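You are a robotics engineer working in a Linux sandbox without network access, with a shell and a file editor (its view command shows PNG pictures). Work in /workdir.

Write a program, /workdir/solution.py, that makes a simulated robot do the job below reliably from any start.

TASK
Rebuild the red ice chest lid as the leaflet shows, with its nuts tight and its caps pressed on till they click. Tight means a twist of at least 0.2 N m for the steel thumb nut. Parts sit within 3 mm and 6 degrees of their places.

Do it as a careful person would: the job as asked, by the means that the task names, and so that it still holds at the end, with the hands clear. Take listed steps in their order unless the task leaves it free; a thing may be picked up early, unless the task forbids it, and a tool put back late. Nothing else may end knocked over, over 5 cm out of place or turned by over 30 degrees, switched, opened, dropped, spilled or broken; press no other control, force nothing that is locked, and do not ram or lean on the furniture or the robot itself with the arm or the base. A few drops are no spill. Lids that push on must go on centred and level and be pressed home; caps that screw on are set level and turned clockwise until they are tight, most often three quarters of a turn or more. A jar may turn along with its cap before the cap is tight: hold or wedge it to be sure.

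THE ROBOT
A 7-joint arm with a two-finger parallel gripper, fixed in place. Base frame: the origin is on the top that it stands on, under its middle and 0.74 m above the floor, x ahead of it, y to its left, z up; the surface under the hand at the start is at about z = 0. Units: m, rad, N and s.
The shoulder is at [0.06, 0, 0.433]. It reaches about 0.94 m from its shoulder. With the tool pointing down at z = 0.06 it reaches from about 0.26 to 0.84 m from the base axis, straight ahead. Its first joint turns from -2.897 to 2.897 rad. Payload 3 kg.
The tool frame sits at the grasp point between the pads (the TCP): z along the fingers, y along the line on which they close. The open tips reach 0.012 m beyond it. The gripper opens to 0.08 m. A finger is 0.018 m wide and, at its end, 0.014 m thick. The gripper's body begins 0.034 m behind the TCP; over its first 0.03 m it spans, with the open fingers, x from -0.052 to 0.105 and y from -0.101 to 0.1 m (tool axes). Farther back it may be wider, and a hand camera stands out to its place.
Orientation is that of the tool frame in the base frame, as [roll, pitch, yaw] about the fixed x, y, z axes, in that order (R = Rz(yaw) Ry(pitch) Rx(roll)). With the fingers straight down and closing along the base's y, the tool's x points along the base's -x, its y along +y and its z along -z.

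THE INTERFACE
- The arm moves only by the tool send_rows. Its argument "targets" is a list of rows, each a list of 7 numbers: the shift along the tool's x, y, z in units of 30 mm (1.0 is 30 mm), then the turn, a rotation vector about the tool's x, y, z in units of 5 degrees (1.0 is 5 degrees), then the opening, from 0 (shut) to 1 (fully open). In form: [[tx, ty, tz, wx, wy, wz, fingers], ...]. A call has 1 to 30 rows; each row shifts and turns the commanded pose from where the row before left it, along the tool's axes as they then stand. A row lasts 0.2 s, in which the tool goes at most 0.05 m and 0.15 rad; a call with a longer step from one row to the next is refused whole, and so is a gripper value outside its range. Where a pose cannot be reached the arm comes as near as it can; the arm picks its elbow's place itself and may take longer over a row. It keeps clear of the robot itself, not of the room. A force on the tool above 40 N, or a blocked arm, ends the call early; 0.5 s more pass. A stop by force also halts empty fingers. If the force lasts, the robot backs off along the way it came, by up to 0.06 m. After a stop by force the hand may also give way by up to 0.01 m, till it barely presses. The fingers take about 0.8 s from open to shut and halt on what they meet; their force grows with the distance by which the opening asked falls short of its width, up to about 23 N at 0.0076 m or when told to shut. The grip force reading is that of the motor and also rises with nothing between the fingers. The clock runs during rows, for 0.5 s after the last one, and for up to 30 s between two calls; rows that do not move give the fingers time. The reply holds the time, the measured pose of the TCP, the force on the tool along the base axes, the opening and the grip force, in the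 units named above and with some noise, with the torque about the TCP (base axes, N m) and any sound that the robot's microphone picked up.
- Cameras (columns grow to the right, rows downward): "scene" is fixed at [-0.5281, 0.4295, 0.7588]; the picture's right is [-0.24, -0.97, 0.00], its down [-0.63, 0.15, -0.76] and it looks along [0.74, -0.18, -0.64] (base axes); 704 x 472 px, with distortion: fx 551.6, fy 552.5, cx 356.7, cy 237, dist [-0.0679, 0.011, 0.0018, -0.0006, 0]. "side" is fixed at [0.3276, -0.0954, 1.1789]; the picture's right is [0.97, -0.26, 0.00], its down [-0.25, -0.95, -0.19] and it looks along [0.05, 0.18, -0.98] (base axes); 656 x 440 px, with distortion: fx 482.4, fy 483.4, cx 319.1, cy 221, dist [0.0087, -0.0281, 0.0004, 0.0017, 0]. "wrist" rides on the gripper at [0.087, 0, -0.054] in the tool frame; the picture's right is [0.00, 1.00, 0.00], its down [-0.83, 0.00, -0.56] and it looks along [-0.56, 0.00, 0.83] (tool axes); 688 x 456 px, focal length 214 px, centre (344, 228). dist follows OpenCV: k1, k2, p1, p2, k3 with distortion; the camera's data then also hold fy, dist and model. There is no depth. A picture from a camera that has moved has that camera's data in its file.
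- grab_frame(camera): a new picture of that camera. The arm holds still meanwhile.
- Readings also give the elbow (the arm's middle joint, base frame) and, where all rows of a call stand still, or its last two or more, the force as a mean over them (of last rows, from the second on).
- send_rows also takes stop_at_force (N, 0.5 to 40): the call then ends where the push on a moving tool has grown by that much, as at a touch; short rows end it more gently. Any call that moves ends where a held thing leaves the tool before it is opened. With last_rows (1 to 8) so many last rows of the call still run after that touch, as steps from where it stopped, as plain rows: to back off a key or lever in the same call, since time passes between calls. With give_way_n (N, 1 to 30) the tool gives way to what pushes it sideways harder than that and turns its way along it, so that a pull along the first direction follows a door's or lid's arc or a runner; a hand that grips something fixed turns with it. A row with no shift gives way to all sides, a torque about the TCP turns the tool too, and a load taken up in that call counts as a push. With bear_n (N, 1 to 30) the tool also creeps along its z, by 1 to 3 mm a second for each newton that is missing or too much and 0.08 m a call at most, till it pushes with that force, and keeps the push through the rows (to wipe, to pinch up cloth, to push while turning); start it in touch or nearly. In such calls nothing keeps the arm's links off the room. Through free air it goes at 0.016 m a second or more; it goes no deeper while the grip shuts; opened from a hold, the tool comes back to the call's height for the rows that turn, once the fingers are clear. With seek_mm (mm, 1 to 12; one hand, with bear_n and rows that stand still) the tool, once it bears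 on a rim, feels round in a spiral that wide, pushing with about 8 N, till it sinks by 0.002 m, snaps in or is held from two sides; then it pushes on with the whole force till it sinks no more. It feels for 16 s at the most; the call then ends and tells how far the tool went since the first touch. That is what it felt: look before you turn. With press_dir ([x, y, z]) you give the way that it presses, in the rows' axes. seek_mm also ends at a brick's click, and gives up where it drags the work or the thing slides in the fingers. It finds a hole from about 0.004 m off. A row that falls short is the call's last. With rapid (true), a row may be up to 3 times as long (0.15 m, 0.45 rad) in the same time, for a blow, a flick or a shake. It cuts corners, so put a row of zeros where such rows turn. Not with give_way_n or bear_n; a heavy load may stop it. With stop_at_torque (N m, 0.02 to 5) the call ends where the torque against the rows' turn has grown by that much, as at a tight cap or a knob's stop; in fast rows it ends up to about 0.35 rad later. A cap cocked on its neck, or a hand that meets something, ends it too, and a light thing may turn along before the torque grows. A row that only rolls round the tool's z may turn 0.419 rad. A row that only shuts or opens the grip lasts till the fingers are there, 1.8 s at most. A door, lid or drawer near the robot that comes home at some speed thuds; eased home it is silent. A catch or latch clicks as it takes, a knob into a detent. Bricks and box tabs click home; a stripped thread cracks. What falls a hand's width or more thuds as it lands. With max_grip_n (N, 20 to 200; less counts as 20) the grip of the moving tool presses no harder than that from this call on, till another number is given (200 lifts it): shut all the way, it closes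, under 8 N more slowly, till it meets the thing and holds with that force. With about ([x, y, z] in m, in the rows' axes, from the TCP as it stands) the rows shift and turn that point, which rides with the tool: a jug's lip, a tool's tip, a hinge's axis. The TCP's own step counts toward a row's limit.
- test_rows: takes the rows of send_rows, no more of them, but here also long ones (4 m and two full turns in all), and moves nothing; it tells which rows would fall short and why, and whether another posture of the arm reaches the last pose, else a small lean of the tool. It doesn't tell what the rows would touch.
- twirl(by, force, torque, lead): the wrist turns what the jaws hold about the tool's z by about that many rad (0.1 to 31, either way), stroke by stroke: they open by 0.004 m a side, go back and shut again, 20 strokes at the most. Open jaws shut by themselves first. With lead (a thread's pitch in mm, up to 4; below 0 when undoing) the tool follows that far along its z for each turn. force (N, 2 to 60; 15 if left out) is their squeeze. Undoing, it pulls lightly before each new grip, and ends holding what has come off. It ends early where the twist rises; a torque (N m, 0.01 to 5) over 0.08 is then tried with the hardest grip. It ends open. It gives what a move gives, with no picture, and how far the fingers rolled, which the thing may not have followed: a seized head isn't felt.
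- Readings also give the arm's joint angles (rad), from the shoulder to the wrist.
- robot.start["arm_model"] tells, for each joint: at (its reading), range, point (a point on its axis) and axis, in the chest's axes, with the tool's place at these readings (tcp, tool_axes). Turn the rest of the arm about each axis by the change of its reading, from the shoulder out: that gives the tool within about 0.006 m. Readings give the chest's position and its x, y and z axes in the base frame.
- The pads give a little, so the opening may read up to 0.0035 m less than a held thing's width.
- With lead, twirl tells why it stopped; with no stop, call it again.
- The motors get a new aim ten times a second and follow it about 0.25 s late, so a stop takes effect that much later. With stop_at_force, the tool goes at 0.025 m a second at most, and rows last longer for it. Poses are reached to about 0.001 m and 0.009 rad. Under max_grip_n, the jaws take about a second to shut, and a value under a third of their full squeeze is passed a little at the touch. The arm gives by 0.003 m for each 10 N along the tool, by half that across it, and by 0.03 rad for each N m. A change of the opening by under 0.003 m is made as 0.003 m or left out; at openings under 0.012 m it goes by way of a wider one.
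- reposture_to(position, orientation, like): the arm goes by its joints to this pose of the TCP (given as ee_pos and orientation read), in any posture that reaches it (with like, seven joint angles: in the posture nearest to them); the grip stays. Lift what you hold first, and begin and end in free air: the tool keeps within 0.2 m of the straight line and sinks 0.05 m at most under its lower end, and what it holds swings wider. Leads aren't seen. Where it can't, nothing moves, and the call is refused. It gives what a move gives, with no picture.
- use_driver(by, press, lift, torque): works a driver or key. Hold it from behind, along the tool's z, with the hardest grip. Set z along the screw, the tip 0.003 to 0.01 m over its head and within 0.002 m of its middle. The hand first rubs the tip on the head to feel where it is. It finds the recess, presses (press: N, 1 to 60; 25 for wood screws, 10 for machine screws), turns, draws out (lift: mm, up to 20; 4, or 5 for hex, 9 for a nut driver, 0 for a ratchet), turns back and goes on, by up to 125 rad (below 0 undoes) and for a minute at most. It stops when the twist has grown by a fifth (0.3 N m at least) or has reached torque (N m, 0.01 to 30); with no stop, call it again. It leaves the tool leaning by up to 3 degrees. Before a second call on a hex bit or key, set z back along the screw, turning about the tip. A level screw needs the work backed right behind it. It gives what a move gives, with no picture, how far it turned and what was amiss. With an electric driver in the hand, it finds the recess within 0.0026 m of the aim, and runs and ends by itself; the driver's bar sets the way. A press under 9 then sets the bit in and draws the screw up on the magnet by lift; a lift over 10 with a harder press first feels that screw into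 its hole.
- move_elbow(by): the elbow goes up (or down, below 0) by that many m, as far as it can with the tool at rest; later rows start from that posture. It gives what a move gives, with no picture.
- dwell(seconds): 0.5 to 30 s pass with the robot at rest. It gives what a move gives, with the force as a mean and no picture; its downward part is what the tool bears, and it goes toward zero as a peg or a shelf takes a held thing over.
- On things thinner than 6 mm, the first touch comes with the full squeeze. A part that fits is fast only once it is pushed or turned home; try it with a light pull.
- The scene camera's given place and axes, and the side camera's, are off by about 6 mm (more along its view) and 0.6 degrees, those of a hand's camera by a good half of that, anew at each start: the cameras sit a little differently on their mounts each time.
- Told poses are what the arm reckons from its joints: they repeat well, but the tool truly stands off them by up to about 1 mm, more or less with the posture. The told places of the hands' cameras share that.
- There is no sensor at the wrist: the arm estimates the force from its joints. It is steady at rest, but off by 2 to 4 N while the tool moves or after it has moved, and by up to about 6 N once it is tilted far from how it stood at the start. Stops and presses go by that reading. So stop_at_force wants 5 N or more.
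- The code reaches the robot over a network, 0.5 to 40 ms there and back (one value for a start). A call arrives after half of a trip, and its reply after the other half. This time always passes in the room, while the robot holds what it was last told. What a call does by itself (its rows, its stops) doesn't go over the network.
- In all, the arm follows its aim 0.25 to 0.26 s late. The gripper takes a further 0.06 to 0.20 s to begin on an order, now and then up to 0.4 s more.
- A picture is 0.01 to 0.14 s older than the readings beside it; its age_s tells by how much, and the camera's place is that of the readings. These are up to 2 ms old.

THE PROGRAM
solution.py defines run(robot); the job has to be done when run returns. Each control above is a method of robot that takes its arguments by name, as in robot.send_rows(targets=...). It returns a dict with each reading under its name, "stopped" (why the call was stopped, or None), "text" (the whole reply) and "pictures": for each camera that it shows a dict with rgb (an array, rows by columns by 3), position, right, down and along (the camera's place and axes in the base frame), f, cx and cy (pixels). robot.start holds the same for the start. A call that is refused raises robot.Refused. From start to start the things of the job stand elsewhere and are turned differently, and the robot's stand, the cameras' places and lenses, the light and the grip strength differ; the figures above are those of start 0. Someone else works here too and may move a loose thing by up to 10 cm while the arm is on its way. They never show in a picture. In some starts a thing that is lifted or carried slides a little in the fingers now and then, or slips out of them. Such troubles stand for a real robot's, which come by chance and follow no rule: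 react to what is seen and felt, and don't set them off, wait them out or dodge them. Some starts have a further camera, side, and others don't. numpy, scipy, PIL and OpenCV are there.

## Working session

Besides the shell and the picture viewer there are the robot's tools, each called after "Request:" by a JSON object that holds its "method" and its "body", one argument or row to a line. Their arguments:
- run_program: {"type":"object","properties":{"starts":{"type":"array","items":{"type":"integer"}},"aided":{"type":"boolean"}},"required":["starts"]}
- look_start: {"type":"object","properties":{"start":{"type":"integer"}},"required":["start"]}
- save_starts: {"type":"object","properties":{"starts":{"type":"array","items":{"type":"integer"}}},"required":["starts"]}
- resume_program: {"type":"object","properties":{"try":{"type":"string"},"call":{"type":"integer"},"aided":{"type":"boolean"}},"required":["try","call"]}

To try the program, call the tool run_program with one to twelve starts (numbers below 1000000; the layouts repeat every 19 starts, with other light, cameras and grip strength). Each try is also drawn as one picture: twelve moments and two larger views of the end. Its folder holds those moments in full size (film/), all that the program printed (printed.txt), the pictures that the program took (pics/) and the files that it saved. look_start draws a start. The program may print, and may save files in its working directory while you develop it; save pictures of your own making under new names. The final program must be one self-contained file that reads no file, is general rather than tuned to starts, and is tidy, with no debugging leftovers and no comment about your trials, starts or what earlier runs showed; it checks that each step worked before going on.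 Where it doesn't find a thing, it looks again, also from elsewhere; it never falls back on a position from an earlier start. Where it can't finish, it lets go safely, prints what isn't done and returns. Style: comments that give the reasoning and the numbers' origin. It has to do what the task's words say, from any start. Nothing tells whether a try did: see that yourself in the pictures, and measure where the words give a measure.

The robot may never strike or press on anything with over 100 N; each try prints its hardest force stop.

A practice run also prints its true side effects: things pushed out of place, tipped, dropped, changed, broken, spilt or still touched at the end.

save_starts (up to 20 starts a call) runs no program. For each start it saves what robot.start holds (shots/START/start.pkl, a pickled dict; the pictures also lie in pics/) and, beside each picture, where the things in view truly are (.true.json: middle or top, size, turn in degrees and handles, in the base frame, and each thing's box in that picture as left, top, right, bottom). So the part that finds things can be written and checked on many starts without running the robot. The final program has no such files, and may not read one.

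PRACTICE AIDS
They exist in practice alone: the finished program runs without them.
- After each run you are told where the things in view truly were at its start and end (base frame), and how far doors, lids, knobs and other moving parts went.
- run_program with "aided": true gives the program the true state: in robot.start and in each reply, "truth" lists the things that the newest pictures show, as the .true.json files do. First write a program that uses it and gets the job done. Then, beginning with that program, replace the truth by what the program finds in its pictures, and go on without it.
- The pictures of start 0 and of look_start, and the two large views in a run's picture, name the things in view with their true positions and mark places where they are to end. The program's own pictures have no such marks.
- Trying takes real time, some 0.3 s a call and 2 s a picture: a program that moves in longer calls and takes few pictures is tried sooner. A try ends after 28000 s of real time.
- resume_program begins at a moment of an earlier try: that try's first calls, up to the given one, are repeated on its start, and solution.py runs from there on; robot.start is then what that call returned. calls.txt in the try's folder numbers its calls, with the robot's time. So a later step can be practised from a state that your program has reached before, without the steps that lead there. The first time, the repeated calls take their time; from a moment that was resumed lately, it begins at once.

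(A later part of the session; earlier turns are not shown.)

```bash
cd /workdir; cat dev/src/80_run* dev/tail_log.py dev/tail_run.py dev/build.sh dev/ln.sh dev/lg.sh dev/data.py dev/crops.py dev/ed.py; ls dev runs
```

```text
    def finish(self):
        """Leave the hand empty, open and well clear of the work."""
        arm, hands, bench = self.arm, self.hands, self.bench
        hands.back_out()
        if bench.held and hands.feels(bench.held.kind, hands.grip):
            hands.put_aside()
        hands.hold(None)
        arm.set_fingers(WIDE)
        if bench.shell is not None:
            poses = self.eyes.aims((*bench.shell[:2, 3], DECK), (0.32,))
            self.eyes.look(poses, np.maximum(poses[:, 2, 3] - 0.18, 0))

    def undone(self):
        left = [seat.kind for seat in STEPS if seat not in self.bench.mounted]
        if self.bench.shell is not None and apart(self.bench.shell, self.bench.nest) > 0.01:
            left.append("the lid back in its nest")
        return left


def run(robot):
    job = Job(robot)
    try:
        job.rebuild()
    except Trouble as trouble:
        print(f"Stopped, because {trouble}. Not done: {', '.join(job.undone()) or 'the last check'}.")
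    else:
        print("The lid is rebuilt.")
    try:
        job.finish()
    except Trouble as trouble:
        print(f"The hand could not withdraw: {trouble}.")
class Logged:
    """Development only."""
    PLAIN = ("t", "ee_pos", "orientation", "force", "mean force", "ft_torque", "opening", "gripper_force", "joint angles", "elbow", "chest position", "chest axes", "joints allow a turn about the tool's z of")
    def __init__(self, robot):
        self.r = robot; self.start = robot.start; self.Refused = robot.Refused; self.n = 0
        self.f = open("log.txt", "w"); self.pics = []; self.last = robot.start; self.truth = robot.start.get("truth")
        global say, LOG, note
        np.set_printoptions(suppress=True, precision=2, linewidth=200)
        note = lambda *w: self.note('#', *w)
        LOG = self
        def say(*w):
            print(*w); self.note("## ", *w)
    def note(self, *w):
        print(*w, file=self.f, flush=True)
    def __getattr__(self, name):
        def call(**k):
            self.n += 1
            short = {a: (np.round(np.sum(b, 0)[:6] * [30, 30, 30, 5, 5, 5], 1).tolist() + [round(b[-1][6] * 80, 1), len(b)] if a == "targets" else np.round(b, 3).tolist() if isinstance(b, (list, float)) else b) for a, b in k.items() if a not in ("like", "orientation")}
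            try:
                r = getattr(self.r, name)(**k)
            except self.Refused as e:
                self.note(self.n, name, k if name == "reposture_to" else short, "REFUSED", e); raise
            if name == "grab_frame":
                self.truth = r.get("truth"); self.note(self.n, name, "pic", len(self.pics))
                self.pics.append(dict(n=self.n, truth=self.truth, reading={a: self.last[a] for a in ("ee_pos", "orientation", "opening")}, held=(lambda h: h and (h.kind, h.pose))(self.__dict__.get("job") and self.job.bench.held), shell=self.__dict__.get("job") and self.job.bench.shell))
            elif "ee_pos" in r:
                self.last = r
                extra = " | ".join(l for l in r["text"].split("\n") if l and l.split(":")[0] not in self.PLAIN)
                self.note(self.n, f"t{r['t']:.0f}", name, *short.values(), "->", r["ee_pos"], "F", r.get("mean force", r["force"]), "T", r["ft_torque"], "op", r["opening"], r["gripper_force"], *(["q", np.round(r["joint angles"], 2).tolist()] if name == "reposture_to" else []), "<<" + extra + ">>" if extra else "")
            else:
                self.note(self.n, name, *short.values(), r["text"][:200])
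            job = self.__dict__.get("job")
            if job and job.bench.held and r.get("truth") and "ee_pos" in r:
                held = job.bench.held
                T = shift(*r["ee_pos"]); T[:3, :3] = Rotation.from_euler("xyz", r["orientation"]).as_matrix()
                c = (T @ held.box().frame)[:3, 3]
                ts = [t for t in r["truth"] if held.kind.split()[0] in t["name"]]
                if ts:
                    t = min(ts, key=lambda t: np.linalg.norm(t["centre"] - c))
                    self.note("   inhand", (T[:3, :3].T @ (t["centre"] - c) / MM).round(1), "yaw", round(wrap(t["yaw"] * DEG - heading(T @ held.pose), np.pi) / DEG, 1), "tilt", t["tilt"])
            return r
        return call


_run, _init, _mount = run, Job.__init__, Job.mount
def run(robot):
    import pickle, time, traceback
    robot = Logged(robot)
    def init(self, r):
        _init(self, r); robot.job = self
    def mount(self, seat):
        note("=====", seat.kind, "cpu", round(time.process_time()))
        _mount(self, seat)
        for t in robot.truth or []:
            c = carry(inverse(self.placed(seat).pose), [t["centre"]])[0]
            if np.linalg.norm(c) < 0.03 and seat.kind.split()[0] in t["name"]: note("TRUTH", t["name"], c / MM, t["yaw"], t["tilt"], t["foot_top_z"])
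    Job.__init__, Job.mount = init, mount
    try:
        _run(robot)
    except Exception:
        note(traceback.format_exc()); raise
    finally:
        job = robot.job
        pickle.dump(dict(pics=robot.pics, mount=job.eyes.mount, shell=job.bench.shell, deck=job.eyes.deck_colour, lens=job.eyes.lens.pose), open("state.pkl", "wb"))
#!/bin/bash
# build.sh [tail.py ...] : concatenates the sources (and optional development tails) into solution.py
cd /workdir; cat dev/src/*.py > dev/sol.py; cat dev/sol.py "$@" > solution.py; python3 -c "import ast;ast.parse(open('solution.py').read())"
#!/bin/bash
# ln.sh run from to : shows lines from..to of a log
sed -n "$2,$3p" /workdir/runs/$1/log.txt | python3 -c "
import sys,re
for l in sys.stdin:
    l=re.sub(r'-?\d+\.\d{5,}(e-\d+)?', lambda m: '%.3f'%float(m.group()), l.rstrip())
    l=l.replace(\"the commanded pose now lies on the row's line, as far along as the tool got\",'').replace('the force on the tool changed by as much as was asked','FORCE').replace('the commanded pose is now the measured one','').replace('send_rows','rows').replace('reposture_to','repo').replace(', ',',').replace('-0.0,','0,').replace('0.0,','0,')
    print(l[:${4:-230}])
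"
#!/bin/bash
# lg.sh run from to : shows calls from..to of a log
python3 - "$@" <<'P'
import sys,re
run,a,b=sys.argv[1],int(sys.argv[2]),int(sys.argv[3]); n=0
for l in open(f'/workdir/runs/{run}/log.txt'):
    m=re.match(r'(\d+) ',l)
    if m: n=int(m.group(1))
    if a<=n<=b:
        l=re.sub(r'-?\d+\.\d{5,}(e-\d+)?', lambda m: '%.3f'%float(m.group()), l.rstrip())
        l=l.replace("the commanded pose now lies on the row's line, as far along as the tool got","").replace("the force on the tool changed by as much as was asked","FORCE").replace("the commanded pose is now the measured one","").replace("send_rows","rows").replace("reposture_to","repo").replace(", ",",")
        print(l[:260])
P
import sys,pickle,glob,time; sys.path.insert(0,'/workdir/dev')
from sol import *
from cam import save,load
np.set_printoptions(suppress=True,precision=2,linewidth=170)
KIND={'long foam block':'long foam','short foam block':'short foam','lid liner':'liner','hinge leaf':'hinge','latch catch':'latch','steel thumb nut':'nut','press cap':'cap'}
def survey(run):
    d=pickle.load(open(run+'/survey.pkl','rb')); V=[]; T={}
    for p,tr,op,pose in d['log']:
        lens=Camera(p); lens.pose=d['lens']; V.append(View(p,d['mount'],past_hand(lens,op),0))
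        for t in tr or []: T[(t['name'],tuple(np.round(t['centre'],2)))]=t
    d['views']=V; d['truth']=list(T.values())
    b=Bench(); b.settle(d['shell'],V,np.log(d['deck'][0]/d['deck'][1])); d['bench']=b
    return d
def tool_pose(r):
    T=shift(*r['ee_pos']); T[:3,:3]=Rotation.from_euler('xyz',r['orientation']).as_matrix(); return T
class Run:
    def __init__(s,name):
        s.dir='/workdir/runs/'+name; s.name=name; s.d=pickle.load(open(s.dir+'/state.pkl','rb')); s.pics=s.d['pics']
        s.files=sorted(glob.glob(s.dir+'/pics/*_wrist.png'),key=lambda f:int(f.split('/')[-1].split('_')[0]))[1:]
        s.mount=s.d['mount']; s.deck=s.d['deck']
    def view(s,k,held=()):
        p=load(s.files[k]); lens=Camera(p); lens.pose=s.d['lens']
        return View(p,s.mount,past_hand(lens,s.pics[k]['reading']['opening']),0)
    def tool(s,k): return tool_pose(s.pics[k]['reading'])
    def truth(s,k): return [t for t in s.pics[k]['truth'] or [] if t['name'] in KIND]
def true_pose(t):
    kind=KIND[t['name']]; b=Part(kind,np.eye(4)).box()
    return shift(*t['centre'][:2],t['foot_top_z'][0])@turn(z=t['yaw']*DEG)@shift(-b.frame[0,3],-b.frame[1,3],0)
from data import *
def crop(v,c,half=0.04,size=300):
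    p=v.project(np.array([c]))[0]; d=np.linalg.norm(v.eye-c); r=half*214/d*1.1
    M=np.array([[size/2/r,0,size/2-p[0]*size/2/r],[0,size/2/r,size/2-p[1]*size/2/r]])
    return cv2.warpAffine(v.rgb.astype(np.uint8),M,(size,size),flags=cv2.INTER_CUBIC)
if __name__=='__main__':
    rows=[]
    for run,ks,c in (('022_start11',(52,53,54,59),(0.521,-0.082,0.041)),('022_start11',(56,57,58,55),(0.702,-0.112,0.009)),('022_start15',(87,88,89,90),(0.432,-0.275,0.012)),('022_start2',(48,49,50,51),(0.55,-0.207,0.012))):
        R=Run(run); rows.append(np.hstack([crop(R.view(k),np.array(c)) for k in ks]))
    cv2.imwrite('/tmp/a.png',np.vstack(rows)[...,::-1])
def sub(path, old, new, count=1):
    path='/workdir/dev/src/'+path if not path.startswith('/') else path
    s=open(path).read()
    assert s.count(old)>=1, (path, old)
    open(path,'w').write(s.replace(old,new,count))
def between(path, a, b, new):
    path='/workdir/dev/src/'+path
    s=open(path).read(); i=s.index(a); j=s.index(b,i) if b else len(s)
    open(path,'w').write(s[:i]+new+s[j:])
dev:
base0.py
build.sh
cam.py
coarse0.py
crops.py
data.py
ed.py
fit0.py
inhand.py
lg.sh
ln.sh
m1.py
m2.py
m3.py
mont.py
pp.py
show.py
sol.py
src
src_v2
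t_5.py
t_cal.py
t_carve.py
t_close.py
t_det.py
t_dims.py
t_far.py
t_feas.py
t_foam.py
t_held.py
t_held2.py
t_held3.py
t_lay.py
t_leaf.py
t_liner.py
t_liner2.py
t_near.py
t_near2.py
t_pick.py
t_shell.py
tail_log.py
tail_run.py
tail_survey.py
twist.py
wallview.py
x.py
x_cap.py
x_carry.py
x_drag.py
x_nut.py

runs:
002_start17
003_start17
004_start17
005_start17
006_start7
007_start1
008_start17
008_start3
009_start3
010_start19
010_start20
010_start21
010_start22
010_start24
010_start25
010_start26
010_start27
011_start17
012_start17
013_start17
014_start17
015_start17
016_start29
017_start29
017_start38
017_start39
017_start40
017_start42
017_start46
017_start49
017_start56
018_start46
019_start46
020_start58
020_start64
021_start1
021_start12
021_start13
021_start2
021_start4
021_start7
021_start9
022_start1
022_start10
022_start11
022_start12
022_start13
022_start15
022_start2
022_start3
022_start5
022_start6
022_start7
022_start9
```

```bash
cd /workdir; for r in runs/022_* runs/021_* runs/020_* runs/019_* runs/018_* runs/017_*; do n=$(grep -c "left the tool" $r/log.txt 2>/dev/null); [ "$n" != "0" ] && { echo "== $r"; grep -n "left the tool" $r/log.txt | cut -c1-200; }; done; tail -3 runs/022_start10/log.txt | cut -c1-200; grep "=====" runs/022_start10/log.txt | tr '\n' ' '
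```

```text
== runs/022_start11
489:303 t475 reposture_to [0.554, -0.079, 0.111] -> [0.5533, -0.0784, 0.1109] F [0.8, 1.1, 0.3] T [-0.05, 0.01, -0.17] op 0.0 30.0 q [-0.17, 0.52, 0.0, 2.35, -0.04, 0.26, 0.42] <<stopped: the held thi
491:##  the arm was stopped on its way: the held thing left the tool; the commanded pose is now the measured one; trying again
509:318 t505 reposture_to [0.553, -0.079, 0.111] -> [0.6437, -0.0939, 0.0951] F [0.2, 0.0, 0.6] T [0.05, -0.03, -0.08] op 0.0 30.5 q [-0.14, 0.71, -0.01, 2.01, 0.03, 0.41, 1.14] <<stopped: the held th
511:##  the arm was stopped on its way: the held thing left the tool; the commanded pose is now the measured one; trying again
== runs/022_start15
672:451 t710 reposture_to [0.383, -0.126, 0.11] -> [0.506, -0.2151, 0.0876] F [0.1, -2.5, -0.6] T [0.21, -0.02, 0.09] op 0.0 29.5 q [-0.45, 0.58, 0.0, 2.34, 0.0, 0.21, 0.21] <<stopped: the held thing 
674:##  the arm was stopped on its way: the held thing left the tool; the commanded pose is now the measured one; trying again
765:527 t853 send_rows [0.0, 0.0, -50.0, 0.0, 0.0, -0.0, 0.0, 3] -> [0.4322, -0.2745, 0.0709] F [-2.2, -0.8, -1.0] T [0.04, -0.15, 0.01] op 0.0 29.8 <<stopped in row 3: the held thing left the tool; t
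== runs/022_start2
370:223 t332 reposture_to [0.434, 0.044, 0.111] -> [0.5167, -0.0619, 0.094] F [-10.1, 30.9, 6.0] T [-2.32, -0.68, 0.22] op 0.0 19.4 q [-0.2, 0.52, 0.05, 2.46, -0.04, 0.16, 0.35] <<stopped: the held th
372:##  the arm was stopped on its way: the held thing left the tool; the commanded pose is now the measured one; trying again
== runs/022_start7
1208:781 t998 send_rows [-20.0, -25.1, -18.6, 37.1, -5.8, 176.7, 0.0, 28] -> [0.1418, -0.3544, 0.1653] F [0.2, 1.0, -2.7] T [-0.26, 0.03, 0.13] op 0.0 27.9 <<stops so far: 2, the hardest at 40 N | sto
1210:##  the arm was stopped on its way: stopped in row 27: the held thing left the tool; the commanded pose is now the measured one; trying again
== runs/020_start64
530:334 t537 send_rows [-0.0, -0.0, 0.0, 0.0, 0.0, 290.0, 0.0, 13] 0.3 -> [-0.0019, -0.3245, 0.0559] F [-0.1, 0.7, 0.2] T [0.07, -0.13, -0.23] op 0.0 21.7 <<stopped in row 13: the held thing left the 
743:458 t736 reposture_to [0.082, -0.363, 0.248] -> [0.082, -0.4022, 0.2499] F [-0.4, 1.1, -2.2] T [0.08, -0.01, -0.12] op 0.0 21.6 q [-1.42, -0.08, -0.09, 2.71, -0.02, 0.51, -1.54] <<heard: thud | st
745:##  the arm was stopped on its way: the held thing left the tool; the commanded pose is now the measured one; trying again
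== runs/018_start46
37:22 t22 send_rows [0.0, 0.0, 0.0, 0.0, 0.0, 0.0, 30.0, 1] -> [0.5305, 0.0924, 0.0294] F [1.02, -2.18, 0.32] T [0.27, -0.09, 0.25] op 0.0322 4.6 <<stops so far: 1, the hardest at 40 N | stopped in ro
69:40 t37 send_rows [0.0, 0.0, 0.0, 0.0, 0.0, 0.0, 33.0, 1] -> [0.5314, 0.0935, 0.0299] F [-0.2, 0.3, 0.65] T [-0.11, -0.18, 0.07] op 0.0283 10.6 <<stops so far: 1, the hardest at 40 N | stopped in ro
== runs/017_start38
79:65 t104 send_rows [0.0, 0.0, -54.0, 0.0, 0.0, 0.0, 36.0, 4] -> [0.4014, 0.3864, 0.0296] F [0.7, 2.2, 1.0] T [-0.27, 0.06, -0.13] op 0.0345 2.2 <<stopped in row 1: the held thing left the tool; the 
81:##  a move with the long foam went wrong: stopped in row 1: the held thing left the tool; the commanded pose is now the measured one; trying again
131:105 t166 send_rows [0.0, 0.0, -54.0, 0.0, 0.0, 0.0, 36.0, 4] -> [0.439, 0.3858, 0.0425] F [-1.8, 3.8, 0.2] T [-0.45, -0.25, -0.07] op 0.0361 1.8 <<stopped in row 2: the held thing left the tool; t
133:##  a move with the long foam went wrong: stopped in row 2: the held thing left the tool; the commanded pose is now the measured one; trying again
149:116 t180 send_rows [0.0, 0.0, 0.0, 0.0, 0.0, 0.0, 36.0, 1] -> [0.4393, 0.386, 0.0293] F [-0.32, 2.05, 1.43] T [0.02, 0.04, 0.03] op 0.0368 2.1 <<stopped in row 1: the held thing left the tool; the
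242:178 t260 send_rows [0.0, 0.0, 0.0, 0.0, 0.0, 0.0, 36.0, 1] -> [0.4807, 0.4164, 0.0291] F [-1.52, 0.52, 0.06] T [-0.15, -0.23, 0.0] op 0.0313 14.1 <<stopped in row 1: the held thing left the tool; 
== runs/017_start39
203:144 t231 send_rows [0.0, 0.0, 0.0, 0.0, 0.0, 0.0, 36.0, 1] -> [0.5105, -0.0851, 0.0296] F [0.37, 0.6, 3.17] T [-0.11, 0.21, 0.05] op 0.037 2.7 <<stopped in row 1: the held thing left the tool; the
== runs/017_start40
81:59 t110 send_rows [0.0, 0.0, 0.0, 0.0, 0.0, 0.0, 36.0, 1] -> [0.4338, 0.1637, 0.0291] F [0.88, 1.84, 1.2] T [-0.19, 0.12, 0.06] op 0.0353 2.5 <<stopped in row 1: the held thing left the tool; the c
116:80 t135 send_rows [0.0, 0.0, 0.0, 0.0, 0.0, 0.0, 36.0, 1] -> [0.7213, -0.1482, 0.0297] F [-0.38, 0.37, 2.01] T [0.04, -0.15, 0.04] op 0.0344 2.6 <<stopped in row 1: the held thing left the tool; t
150:100 t160 send_rows [0.0, 0.0, 0.0, 0.0, 0.0, 0.0, 36.0, 1] -> [0.5928, 0.0071, 0.0284] F [0.28, 0.45, 2.19] T [-0.24, -0.08, -0.14] op 0.0367 1.8 <<stopped in row 1: the held thing left the tool; 
197:138 t221 send_rows [0.0, 0.0, 0.0, 0.0, 0.0, 0.0, 36.0, 1] -> [0.3365, -0.263, 0.0296] F [-0.46, 0.45, 2.06] T [-0.03, -0.09, -0.04] op 0.0362 1.9 <<stopped in row 1: the held thing left the tool;
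== runs/017_start42
283:231 t397 send_rows [0.0, 0.0, -54.0, 0.0, 0.0, 0.0, 36.0, 3] -> [0.1371, -0.3231, 0.0317] F [-1.0, -0.1, -1.2] T [0.18, -0.04, -0.18] op 0.036 1.9 <<stopped in row 1: the held thing left the tool;
285:##  a move with the short foam went wrong: stopped in row 1: the held thing left the tool; the commanded pose is now the measured one; trying again
301:242 t411 send_rows [0.0, 0.0, 0.0, 0.0, 0.0, 0.0, 36.0, 1] -> [0.0919, -0.3208, 0.0293] F [-1.03, 0.96, 0.46] T [-0.1, -0.16, 0.29] op 0.0348 3.1 <<stopped in row 1: the held thing left the tool; 
606:460 t772 send_rows [0.0, -0.0, -50.0, 0.0, 0.0, 0.0, 0.0, 3] -> [0.0411, -0.221, 0.0708] F [0.9, -0.9, -0.4] T [0.12, 0.06, -0.25] op 0.0 0.1 <<stops so far: 1, the hardest at 40 N | stopped in ro
959:735 t1246 reposture_to [0.393, -0.259, 0.154] -> [0.453, -0.1617, 0.1301] F [0.3, -1.1, 1.1] T [0.34, 0.07, -0.18] op 0.0 24.1 q [-0.39, 0.36, 0.0, 2.61, 0.03, 0.17, -0.59] <<stops so far: 1, the 
961:##  the arm was stopped on its way: the held thing left the tool; the commanded pose is now the measured one; trying again
== runs/017_start46
213:159 t262 send_rows [0.0, 0.0, 0.0, 0.0, 0.0, 0.0, 36.0, 1] -> [0.4081, -0.2881, 0.0298] F [1.09, -0.69, -0.08] T [-0.21, 0.1, 0.14] op 0.0301 8.4 <<stopped in row 1: the held thing left the tool; 
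== runs/017_start49
42:34 t73 send_rows [0.0, 0.0, 0.0, 0.0, 0.0, 0.0, 36.0, 1] -> [0.6059, -0.012, 0.0293] F [-1.19, 1.22, -0.76] T [-0.17, -0.03, 0.01] op 0.0337 3.4 <<stopped in row 1: the held thing left the tool; th
112:92 t169 send_rows [0.0, 0.0, 0.0, 0.0, 0.0, 0.0, 36.0, 1] -> [0.5404, 0.0815, 0.0259] F [-2.13, 0.42, 2.45] T [0.01, -0.17, -0.13] op 0.0346 3.8 <<stopped in row 1: the held thing left the tool; t
136:111 t197 send_rows [0.0, 0.0, 0.0, 0.0, 0.0, 0.0, 36.0, 1] -> [0.5424, 0.084, 0.0264] F [-1.61, 1.12, 3.39] T [-0.06, -0.2, -0.17] op 0.0347 3.5 <<stopped in row 1: the held thing left the tool; t
156:127 t222 send_rows [0.0, 0.0, 0.0, 0.0, 0.0, 0.0, 36.0, 1] -> [0.6049, -0.0115, 0.0291] F [-2.04, 1.18, -0.49] T [-0.15, -0.21, -0.08] op 0.0349 4.3 <<stopped in row 1: the held thing left the too
188:146 t246 send_rows [0.0, 0.0, 0.0, 0.0, 0.0, 0.0, 59.0, 1] -> [0.4671, 0.1778, 0.0298] F [-2.24, 0.56, -0.03] T [0.03, -0.13, 0.08] op 0.0506 3.4 <<stopped in row 1: the held thing left the tool; 
200:153 t253 send_rows [-0.1, 0.0, 18.5, 0.0, 0.0, 0.0, 59.0, 7] 6 -> [0.4185, -0.0509, 0.0453] F [-1.9, 0.6, -0.8] T [-0.04, -0.24, 0.08] op 0.059 1.4 <<stopped in row 6: the held thing left the tool
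223:167 t271 send_rows [0.0, 0.0, 0.0, 0.0, 0.0, 0.0, 36.0, 1] -> [0.8528, -0.1818, 0.0317] F [-0.93, 0.83, 1.35] T [0.03, -0.02, 0.04] op 0.0349 2.3 <<stopped in row 1: the held thing left the tool; 
259:188 t297 send_rows [0.0, 0.0, 0.0, 0.0, 0.0, 0.0, 36.0, 1] -> [0.5447, 0.0834, 0.0274] F [-1.63, 0.63, 1.82] T [0.0, -0.13, -0.14] op 0.0344 4.1 <<stopped in row 1: the held thing left the tool; t
279:204 t326 send_rows [0.0, 0.0, 0.0, 0.0, 0.0, 0.0, 36.0, 1] -> [0.5473, 0.0882, 0.0264] F [-0.82, 0.42, 2.48] T [-0.17, -0.07, -0.03] op 0.0338 4.9 <<stopped in row 1: the held thing left the tool;
296:216 t339 send_rows [0.0, 0.0, 0.0, 0.0, 0.0, 0.0, 36.0, 1] -> [0.4215, 0.1645, 0.0296] F [-0.24, 1.29, 0.44] T [-0.12, -0.01, 0.14] op 0.0342 3.2 <<stopped in row 1: the held thing left the tool; 
== runs/017_start56
80:58 t105 reposture_to [0.325, -0.405, 0.114] -> [0.3343, -0.5461, 0.0886] F [0.7, 0.2, -1.0] T [-0.06, 0.01, 0.02] op 0.036 2.1 q [-1.11, 0.77, 0.0, 1.92, 0.01, 0.46, -2.95] <<stopped: the held thin
82:##  the arm was stopped on its way: the held thing left the tool; the commanded pose is now the measured one; trying again
98:69 t121 send_rows [0.0, 0.0, 0.0, 0.0, 0.0, 0.0, 36.0, 1] -> [0.3035, -0.5888, 0.0293] F [0.01, 0.09, 1.25] T [0.12, -0.01, 0.15] op 0.036 2.5 <<stopped in row 1: the held thing left the tool; the 
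100:71 t122 send_rows [0.0, -0.0, -54.0, 0.0, 0.0, 0.0, 36.0, 4] -> [0.3037, -0.589, 0.076] F [0.2, 0.0, -0.7] T [0.08, -0.07, -0.06] op 0.036 1.9 <<stopped in row 4: the held thing left the tool; the
102:##  a move with the short foam went wrong: stopped in row 4: the held thing left the tool; the commanded pose is now the measured one; trying again
118:82 t137 send_rows [0.0, 0.0, 0.0, 0.0, 0.0, 0.0, 36.0, 1] -> [0.304, -0.5884, 0.0301] F [-0.54, 1.32, 0.71] T [-0.09, -0.07, 0.13] op 0.0289 10.3 <<stopped in row 1: the held thing left the tool; 
675 t1036 send_rows [0.0, 0.0, 0.0, 0.0, 0.0, 0.0, 80.0, 1] -> [0.292, -0.4406, 0.1041] F [2.11, 0.55, 1.0] T [-0.08, 0.28, -0.06] op 0.08 0.0 <<stops so far: 1, the hardest at 40 N>>
676 t1039 reposture_to [0.29, -0.294, 0.288] -> [0.2904, -0.2937, 0.2878] F [-1.3, -2.1, 2.0] T [0.08, -0.08, -0.07] op 0.08 0.1 q [-0.91, -0.27, 0.0, 2.79, -0.0, 0.62, -1.43] <<stops so far: 1, the h
677 grab_frame pic 96
# ===== long foam cpu 25 # ===== short foam cpu 27 # ===== short foam cpu 29 # ===== long foam cpu 30 # ===== hinge cpu 35 # ===== hinge cpu 36 # ===== latch cpu 38 # ===== nut cpu 40 # ===== nut cpu 44 # ===== nut cpu 47 # ===== liner cpu 49 # ===== cap cpu 74 # ===== cap cpu 77 # ===== cap cpu 80 # ===== cap cpu 82 
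```

```bash
cd /workdir; for s in 1 2 3 5 6 7 9 10 11 12 13 15; do echo "== $s"; grep -n "##" runs/022_start$s/log.txt | cut -c1-120 | head -12; done
```

```text
== 1
250:##  the long foam stands 8 mm off its seat; trying again
259:##  no long foam was found; trying again
313:##  no long foam was found; trying again
361:##  no long foam was found; trying again
404:##  no long foam was found; trying again
459:##  no long foam was found; trying again
510:##  no long foam was found; trying again
563:##  no long foam was found; trying again
614:##  no long foam was found; trying again
665:##  no long foam was found; trying again
== 2
372:##  the arm was stopped on its way: the held thing left the tool; the commanded pose is now the measured one; trying
638:##  the cap is not where it was seen; trying again
657:##  no nut can be reached; trying again
671:##  the nut is not where it was seen; trying again
688:##  no nut can be reached; trying again
703:##  no nut was found; trying again
748:##  the nut is not where it was seen; trying again
763:##  no nut was found; trying again
804:##  the cap is not where it was seen; trying again
823:##  the nut is not where it was seen; trying again
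837:##  no nut was found; trying again
== 3
175:##  no shell can be reached; trying again
188:##  no shell can be reached; trying again
199:##  no shell can be reached; trying again
210:##  no shell can be reached; trying again
221:##  no shell can be reached; trying again
232:##  no shell can be reached; trying again
243:##  no shell can be reached; trying again
254:##  no shell can be reached; trying again
265:##  no shell can be reached; trying again
276:##  no shell can be reached; trying again
== 5
141:##  no shell can be reached; trying again
151:##  no shell can be reached; trying again
160:##  no shell can be reached; trying again
169:##  no shell can be reached; trying again
178:##  no shell can be reached; trying again
187:##  no shell can be reached; trying again
196:##  no shell can be reached; trying again
205:##  no shell can be reached; trying again
214:##  no shell can be reached; trying again
223:##  no shell can be reached; trying again
== 6
801:##  no nut can be reached; trying again
813:##  no nut can be reached; trying again
826:##  no nut was found; trying again
871:##  no nut can be reached; trying again
883:##  no nut can be reached; trying again
898:##  no nut can be reached; trying again
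907:##  no nut was found; trying again
953:##  no nut can be reached; trying again
965:##  no nut can be reached; trying again
980:##  no nut can be reached; trying again
== 7
88:##  the fingers closed to 0 mm on the nut; trying again
1089:##  the shell was not found again; trying again
1149:##  the shell was not found again; trying again
1167:##  the fingers closed to 22 mm on the liner; trying again
1210:##  the arm was stopped on its way: stopped in row 27: the held thing left the tool; the commanded pose is now the 
1225:##  the liner is not where it was seen; trying again
1234:##  no liner was found; trying again
1269:##  no liner was found; trying again
1308:##  no liner was found; trying again
1345:##  no liner was found; trying again
1382:##  no liner was found; trying again
== 9
69:##  the fingers closed to 0 mm on the nut; trying again
171:##  the arm was stopped on its way: stopped in row 8: the arm was blocked (arm near the robot's body); the commanded
473:##  the latch stands 7 mm off its seat; trying again
482:##  no latch was found; trying again
510:##  no latch was found; trying again
539:##  no latch was found; trying again
569:##  no latch was found; trying again
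599:##  no latch was found; trying again
628:##  no latch was found; trying again
657:##  no latch was found; trying again
687:##  no latch was found; trying again
716:##  no latch was found; trying again
== 10
792:##  the shell was not found again; trying again
993:##  no cap was found; trying again
== 11
107:##  the short foam is not where it was seen; trying again
491:##  the arm was stopped on its way: the held thing left the tool; the commanded pose is now the measured one; trying
511:##  the arm was stopped on its way: the held thing left the tool; the commanded pose is now the measured one; trying
536:##  no nut was found; trying again
575:##  no nut was found; trying again
615:##  no nut was found; trying again
655:##  no nut was found; trying again
695:##  no nut was found; trying again
735:##  no nut was found; trying again
775:##  no nut was found; trying again
815:##  no nut was found; trying again
== 12
361:##  the latch stands 9 mm off its seat; trying again
370:##  no latch was found; trying again
394:##  no latch was found; trying again
421:##  no latch was found; trying again
446:##  no latch was found; trying again
471:##  no latch was found; trying again
498:##  no latch was found; trying again
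523:##  no latch was found; trying again
548:##  no latch was found; trying again
573:##  no latch was found; trying again
== 13
256:##  no long foam was found; trying again
1146:##  the shell was not found again; trying again
1198:##  the shell was not found again; trying again
1256:##  the shell was not found again; trying again
1305:##  the shell was not found again; trying again
1354:##  the shell was not found again; trying again
1405:##  the shell was not found again; trying again
1457:##  the shell was not found again; trying again
1506:##  the shell was not found again; trying again
1555:##  the shell was not found again; trying again
1616:##  the shell was not found again; trying again
== 15
674:##  the arm was stopped on its way: the held thing left the tool; the commanded pose is now the measured one; trying
689:##  the nut is not where it was seen; trying again
714:##  the cap is not where it was seen; trying again
724:##  no nut was found; trying again
767:##  the nut slipped out of the fingers; trying again
788:##  no nut was found; trying again
839:##  no nut was found; trying again
890:##  no nut was found; trying again
937:##  no nut was found; trying again
992:##  no nut was found; trying again
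```

```bash
cd /workdir; bash dev/ln.sh 022_start2 352 376; echo; bash dev/ln.sh 022_start11 474 512; echo; bash dev/ln.sh 022_start15 660 676;  bash dev/ln.sh 022_start15 752 768
```

```text
# verify latch 0.85 156 [2.27 1.98] 0.101
212 t317 repo [0.429,-0.085,0.155] -> [0.4298,-0.0848,0.155] F [-0.6,-0.3,0.7] T [0.02,-0.04,0.0] op 0.0578 0.1 q [-0.26,0.2,0.03,2.77,-0.03,0.17,-1.25]
213 grab_frame pic 45
214 t320 repo [0.37,-0.191,0.11] -> [0.3703,-0.1913,0.1101] F [1.2,0.5,1.3] T [-0.08,0.24,0.19] op 0.0578 0.1 q [-0.67,0.42,-0.08,2.55,1.19,0.78,0.24]
215 grab_frame pic 46
# follow 0.96 209 [0.88 1.49] -0.034
# verify latch 0.83 318 [ 0.8  -0.13] -0.233
# TRUTH latch catch [  0.54 -10.73   8.  ] -45.0 0 [0.026,0.041]
# ===== nut cpu 50
216 t323 rows [0,0,0,0,0,0,38.0,1] -> [0.3703,-0.1911,0.1101] F [1.17,0.55,1.22] T [-0.09,0.23,0.2] op 0.0377 0.0
217 t325 repo [0.538,-0.271,0.096] -> [0.5384,-0.2709,0.096] F [-0.1,0.1,-1.0] T [0.06,0.12,-0.12] op 0.0377 0.1 q [-0.51,0.64,0,2.16,0.01,0.34,0.26]
218 grab_frame pic 47
# inspect [('nut',0.59,57),('cap',0.29,15)] [0.97 0.63 0.  ]
219 t326 rows [-0.2,1.1,40,0,0,0,38.0,2] -> [0.5394,-0.2702,0.056] F [1.0,-0.1,0.5] T [0.03,0.07,0.08] op 0.0377 0.1
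220 t328 rows [0,0,35.0,0,0,0,38.0,2] 6 -> [0.5392,-0.2697,0.0212] F [0.4,-1.0,0.4] T [0.17,0.21,0.17] op 0.0377 0.0
221 t329 rows [0,0,0,0,0,0,0,1] 200 -> [0.5391,-0.2697,0.021] F [0.35,-0.93,0.32] T [0.15,0.21,0.17] op 0.0241 24.1
222 t331 rows [0,0,-50,0,0,0,0,3] -> [0.5395,-0.2705,0.0717] F [0.4,0.5,0.3] T [0.13,-0.01,0.07] op 0.0241 25.0
   inhand [ 1.  -0.   0.7] yaw -88.9 tilt 0
223 t332 repo [0.434,0.044,0.111] -> [0.5167,-0.0619,0.094] F [-10.1,30.9,6.0] T [-2.32,-0.68,0.22] op 0.0 19.4 q [-0.2,0.52,0.05,2.46,-0.04,0.16,0.35] <<stopped: the held thing left the tool; >>
   inhand [-116.9  -60.4   71.7] yaw -24.4 tilt 0
##  the arm was stopped on its way: the held thing left the tool; ; trying again
224 t335 rows [0,0,0,0,0,0,80,1] -> [0.5155,-0.0545,0.0942] F [-1.52,1.0,0.03] T [0.11,-0.07,0.26] op 0.0796 0.1
225 t340 repo [0.538,-0.062,0.138] -> [0.5384,-0.0625,0.1375] F [-1.1,-0.2,-0.1] T [0.08,-0.02,0.02] op 0.0796 0.1 q [-0.19,0.42,0.05,2.43,-0.07,0.3,-3.22]
226 grab_frame pic 48
227 t343 repo [0.628,-0.072,0.1] -> [0.6278,-0.0717,0.0999] F [-0.3,-0.6,0.4] T [0,0.2,-0.08] op 0.0796 0.0 q [-0.14,0.78,0.02,1.78,-0.06,0.94,-1.64]

294 t463 repo [0.372,-0.191,0.11] -> [0.3717,-0.1913,0.1104] F [1.1,0.8,-0.2] T [0.12,0.02,-0.01] op 0.0296 0.1 q [-0.68,0.42,-0.06,2.54,1.19,0.77,0.24]
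295 grab_frame pic 50
# follow 0.99 219 [-0.51 -0.28] -1.038
# verify nut 0.67 103 [0.13 0.37] 0.000
# TRUTH steel thumb nut [-0.66  0.5   9.  ] 36.0 0 [0.034,0.052]
# ===== nut cpu 44
296 t466 rows [0,0,0,0,0,0,38.0,1] -> [0.3719,-0.1912,0.1103] F [0.6,1.03,-0.23] T [0.09,-0.03,-0.06] op 0.0377 0.0
297 t468 repo [0.566,-0.228,0.096] -> [0.5659,-0.2283,0.0955] F [-0.5,0.1,0.5] T [-0.1,-0.18,-0.14] op 0.0377 0.0 q [-0.42,0.65,-0.01,2.14,0.02,0.35,0.34]
298 grab_frame pic 51
# inspect [('nut',0.64,62),('cap',0.27,14)] [-0.81 -0.76  0.  ]
299 t469 rows [0,-1.1,40,0,0,0,38.0,2] -> [0.5649,-0.2286,0.0564] F [0.6,0,0.8] T [0.05,0.02,-0.02] op 0.0377 0.1
300 t471 rows [0,0,35.0,0,0,0,38.0,2] 6 -> [0.5651,-0.2289,0.0208] F [0.9,1.3,2.3] T [-0.07,0.01,0.0] op 0.0377 0.1
301 t472 rows [0,0,0,0,0,0,0,1] 200 -> [0.5652,-0.229,0.021] F [0.96,1.22,2.58] T [-0.09,0.02,0.0] op 0.0234 39.4
302 t473 rows [0,0,-50,0,0,0,0,3] -> [0.5642,-0.2288,0.0708] F [0.9,0.9,0.0] T [0.08,0.02,-0.14] op 0.0234 39.0
   inhand [ 0.6 -1.  -0.2] yaw 44.9 tilt 0
303 t475 repo [0.554,-0.079,0.111] -> [0.5533,-0.0784,0.1109] F [0.8,1.1,0.3] T [-0.05,0.01,-0.17] op 0.0 30.0 q [-0.17,0.52,0,2.35,-0.04,0.26,0.42] <<stopped: the held thing left the tool; >>
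   inhand [ 26.3 -19.5  57.7] yaw 78.1 tilt 138
##  the arm was stopped on its way: the held thing left the tool; ; trying again
304 t476 rows [0,0,0,0,0,0,80,1] -> [0.5533,-0.0785,0.1107] F [0.69,1.57,0.27] T [-0.1,0.02,-0.15] op 0.0798 0.0
305 t482 repo [0.575,-0.08,0.138] -> [0.5744,-0.0796,0.137] F [-0.7,-0.2,1.3] T [-0.02,-0.1,-0.05] op 0.0798 0.0 q [-0.21,0.48,0.04,2.3,-0.06,0.36,-3.25]
306 grab_frame pic 52
307 t488 repo [0.656,-0.077,0.136] -> [0.6562,-0.0774,0.1358] F [0.2,0.5,0.3] T [0.05,-0.16,-0.02] op 0.0798 0.1 q [-0.08,0.77,-0.04,1.68,-0.01,1.04,-0.11]
308 grab_frame pic 53
309 t490 repo [0.554,-0.077,0.103] -> [0.5545,-0.0766,0.1031] F [0.7,0.7,0.9] T [0.12,0.02,-0.08] op 0.0798 0.0 q [-0.12,0.55,-0.03,2.34,0.05,0.25,1.38]
310 grab_frame pic 54
# search [ 0.55 -0.08  0.09] 3 []
311 t495 rows [0,0,0,0,0,0,38.0,1] -> [0.5545,-0.0767,0.1029] F [0.63,0.69,0.96] T [0.13,0.01,-0.1] op 0.0377 0.1
312 t497 repo [0.748,-0.113,0.096] -> [0.7478,-0.1132,0.0962] F [-1.4,0.3,0.7] T [-0.03,-0.16,-0.12] op 0.0377 0.1 q [-0.17,0.95,0.01,1.52,-0.01,0.68,1.14]
313 grab_frame pic 55
# inspect [('nut',0.6,58),('cap',0.25,13)] [-1.24  1.6   0.  ]
314 t498 rows [1.9,-0.8,40,0,0,0,38.0,2] -> [0.7469,-0.1119,0.0562] F [0.4,0.3,1.6] T [0.06,-0.09,-0.04] op 0.0377 0.1
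315 t500 rows [0,0,35.0,0,0,0,38.0,2] 6 -> [0.7465,-0.1117,0.021] F [-0.1,0.7,1.7] T [-0.02,0.02,0.1] op 0.0377 0.0
316 t501 rows [0,0,0,0,0,0,0,1] 200 -> [0.7466,-0.1116,0.0211] F [0.01,0.82,1.86] T [-0.03,0,0.1] op 0.0239 38.9
317 t502 rows [0,0,-50,0,0,0,0,3] -> [0.7465,-0.1114,0.0709] F [-0.8,0.1,-0.3] T [0.04,-0.15,-0.12] op 0.0239 39.0
   inhand [ 0.6 -0.4 -0.2] yaw 24.8 tilt 0
318 t505 repo [0.553,-0.079,0.111] -> [0.6437,-0.0939,0.0951] F [0.2,0,0.6] T [0.05,-0.03,-0.08] op 0.0 30.5 q [-0.14,0.71,-0.01,2.01,0.03,0.41,1.14] <<stopped: the held thing left the tool; >>
   inhand [-31.6  51.1  74.6] yaw 47.7 tilt 180
##  the arm was stopped on its way: the held thing left the tool; ; trying again
319 t506 rows [0,0,0,0,0,0,80,1] -> [0.6435,-0.0937,0.0946] F [-0.18,-0.31,0.84] T [0.08,-0.07,-0.08] op 0.0798 0.0

# verify nut 0.61 128 [-0.12  0.38] 0.000
# TRUTH steel thumb nut [0.15 0.52 9.  ] -9.0 0 [0.034,0.052]
# ===== nut cpu 59
444 t700 rows [0,0,0,0,0,0,38.0,1] -> [0.3678,-0.1899,0.1095] F [0.04,-0.86,-2.1] T [0.2,0.14,0.26] op 0.0378 0.1
445 t702 repo [0.597,-0.311,0.096] -> [0.5979,-0.3111,0.0961] F [-0.3,0.5,-0.8] T [-0.31,-0.04,0.08] op 0.0378 0.1 q [-0.5,0.77,-0.02,1.88,0.02,0.5,0.26]
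446 grab_frame pic 63
# inspect [('nut',0.59,57),('cap',0.35,18)] [ 0.31 -0.24  0.  ]
447 t703 rows [-0.4,0.1,40,0,0,0,38.0,2] -> [0.598,-0.3112,0.0568] F [-2.2,0,1.3] T [-0.07,-0.26,0.12] op 0.0378 0.0
448 t705 rows [0,0,35.0,0,0,0,38.0,2] 6 -> [0.5979,-0.3106,0.0207] F [0.9,-0.2,2.4] T [0.04,0.11,0.26] op 0.0378 0.0
449 t706 rows [0,0,0,0,0,0,0,1] 200 -> [0.5978,-0.3106,0.0206] F [0.9,-0.21,2.34] T [0.04,0.12,0.26] op 0.0242 38.0
450 t708 rows [0,0,-50,0,0,0,0,3] -> [0.5977,-0.3107,0.0707] F [0.4,-0.4,-1.2] T [-0.03,0.11,0.03] op 0.0242 38.2
   inhand [ 1.2 -0.   0.1] yaw 0.2 tilt 0
451 t710 repo [0.383,-0.126,0.11] -> [0.506,-0.2151,0.0876] F [0.1,-2.5,-0.6] T [0.21,-0.02,0.09] op 0.0 29.5 q [-0.45,0.58,0,2.34,0,0.21,0.21] <<stopped: the held thing left the tool; >>
   inhand [  4.  -97.5  63.6] yaw 31.8 tilt 62
##  the arm was stopped on its way: the held thing left the tool; ; trying again
452 t712 rows [0,0,0,0,0,0,80,1] -> [0.5064,-0.2156,0.0873] F [-0.74,-0.84,-0.3] T [0.07,-0.03,0.13] op 0.0796 0.1
453 t715 repo [0.507,-0.236,0.138] -> [0.5071,-0.2364,0.1381] F [-1.2,0.7,-2.9] T [-0.21,-0.12,0.04] op 0.0796 0.1 q [-0.52,0.46,0.03,2.35,-0.02,0.34,-2.04]
517 grab_frame pic 88
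# survey 10 [('liner',[0.264,0.15],0.62),('cap',[0.857,-0.186],0.76),('cap',[0.768,-0.153],0.75),('cap',[0.511,-0.414],0.69),('cap',[0.775,-0.2],0.64),('cap',[0.435,-0.275],0.25)]
518 t843 repo [0.476,0.075,0.155] -> [0.4758,0.0738,0.1552] F [-1.6,1.3,-1.3] T [-0.17,0.03,0.07] op 0.08 0.0 q [0.07,0.28,0.09,2.57,-0.5,0.4,-0.7]
519 t845 repo [0.435,-0.275,0.096] -> [0.4345,-0.2749,0.0962] F [-0.6,-0.1,-0.3] T [0,0.03,0.11] op 0.08 0.0 q [-0.63,0.52,0,2.45,0.01,0.18,-0.64]
520 grab_frame pic 89
# inspect [('cap',0.35,18),('nut',0.48,47)] [-2.78 -0.73  0.  ]
521 t848 rows [0,0,0,0,0,0,38.0,1] -> [0.4346,-0.2748,0.0962] F [-0.61,-0.15,-0.23] T [0,0.04,0.11] op 0.0374 0.1
522 t848 repo [0.432,-0.275,0.096] -> [0.4323,-0.2751,0.0962] F [-1.8,-0.2,-0.3] T [-0.01,-0.12,0.1] op 0.0374 0.1 q [-0.64,0.52,0,2.45,0.01,0.17,-0.64]
523 grab_frame pic 90
# inspect [('nut',0.54,52)] [-0.35  0.75  0.  ]
524 t849 rows [0.4,0.7,40,0,0,0,38.0,2] -> [0.4321,-0.2741,0.0558] F [-0.9,1.5,-2.0] T [-0.17,0.01,0.22] op 0.0374 0.0
525 t851 rows [0,0,35.0,0,0,0,38.0,2] 6 -> [0.4321,-0.2745,0.0211] F [-1.9,0,-1.4] T [-0.09,-0.12,0.16] op 0.0374 0.1
526 t852 rows [0,0,0,0,0,0,0,1] 200 -> [0.4321,-0.2745,0.0209] F [-1.96,-0.28,-1.03] T [-0.05,-0.12,0.14] op 0.0242 38.1
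527 t853 rows [0,0,-50,0,0,0,0,3] -> [0.4322,-0.2745,0.0709] F [-2.2,-0.8,-1.0] T [0.04,-0.15,0.01] op 0.0 29.8 <<stopped in row 3: the held thing left the tool; >>
   inhand [-0.9 -5.6 47. ] yaw -45.8 tilt 66
##  the nut slipped out of the fingers; trying again
528 t855 rows [0,0,0,0,0,0,80,1] -> [0.4322,-0.2745,0.0708] F [-2.26,-0.8,-0.9] T [0.03,-0.15,0.0] op 0.08 0.1
```

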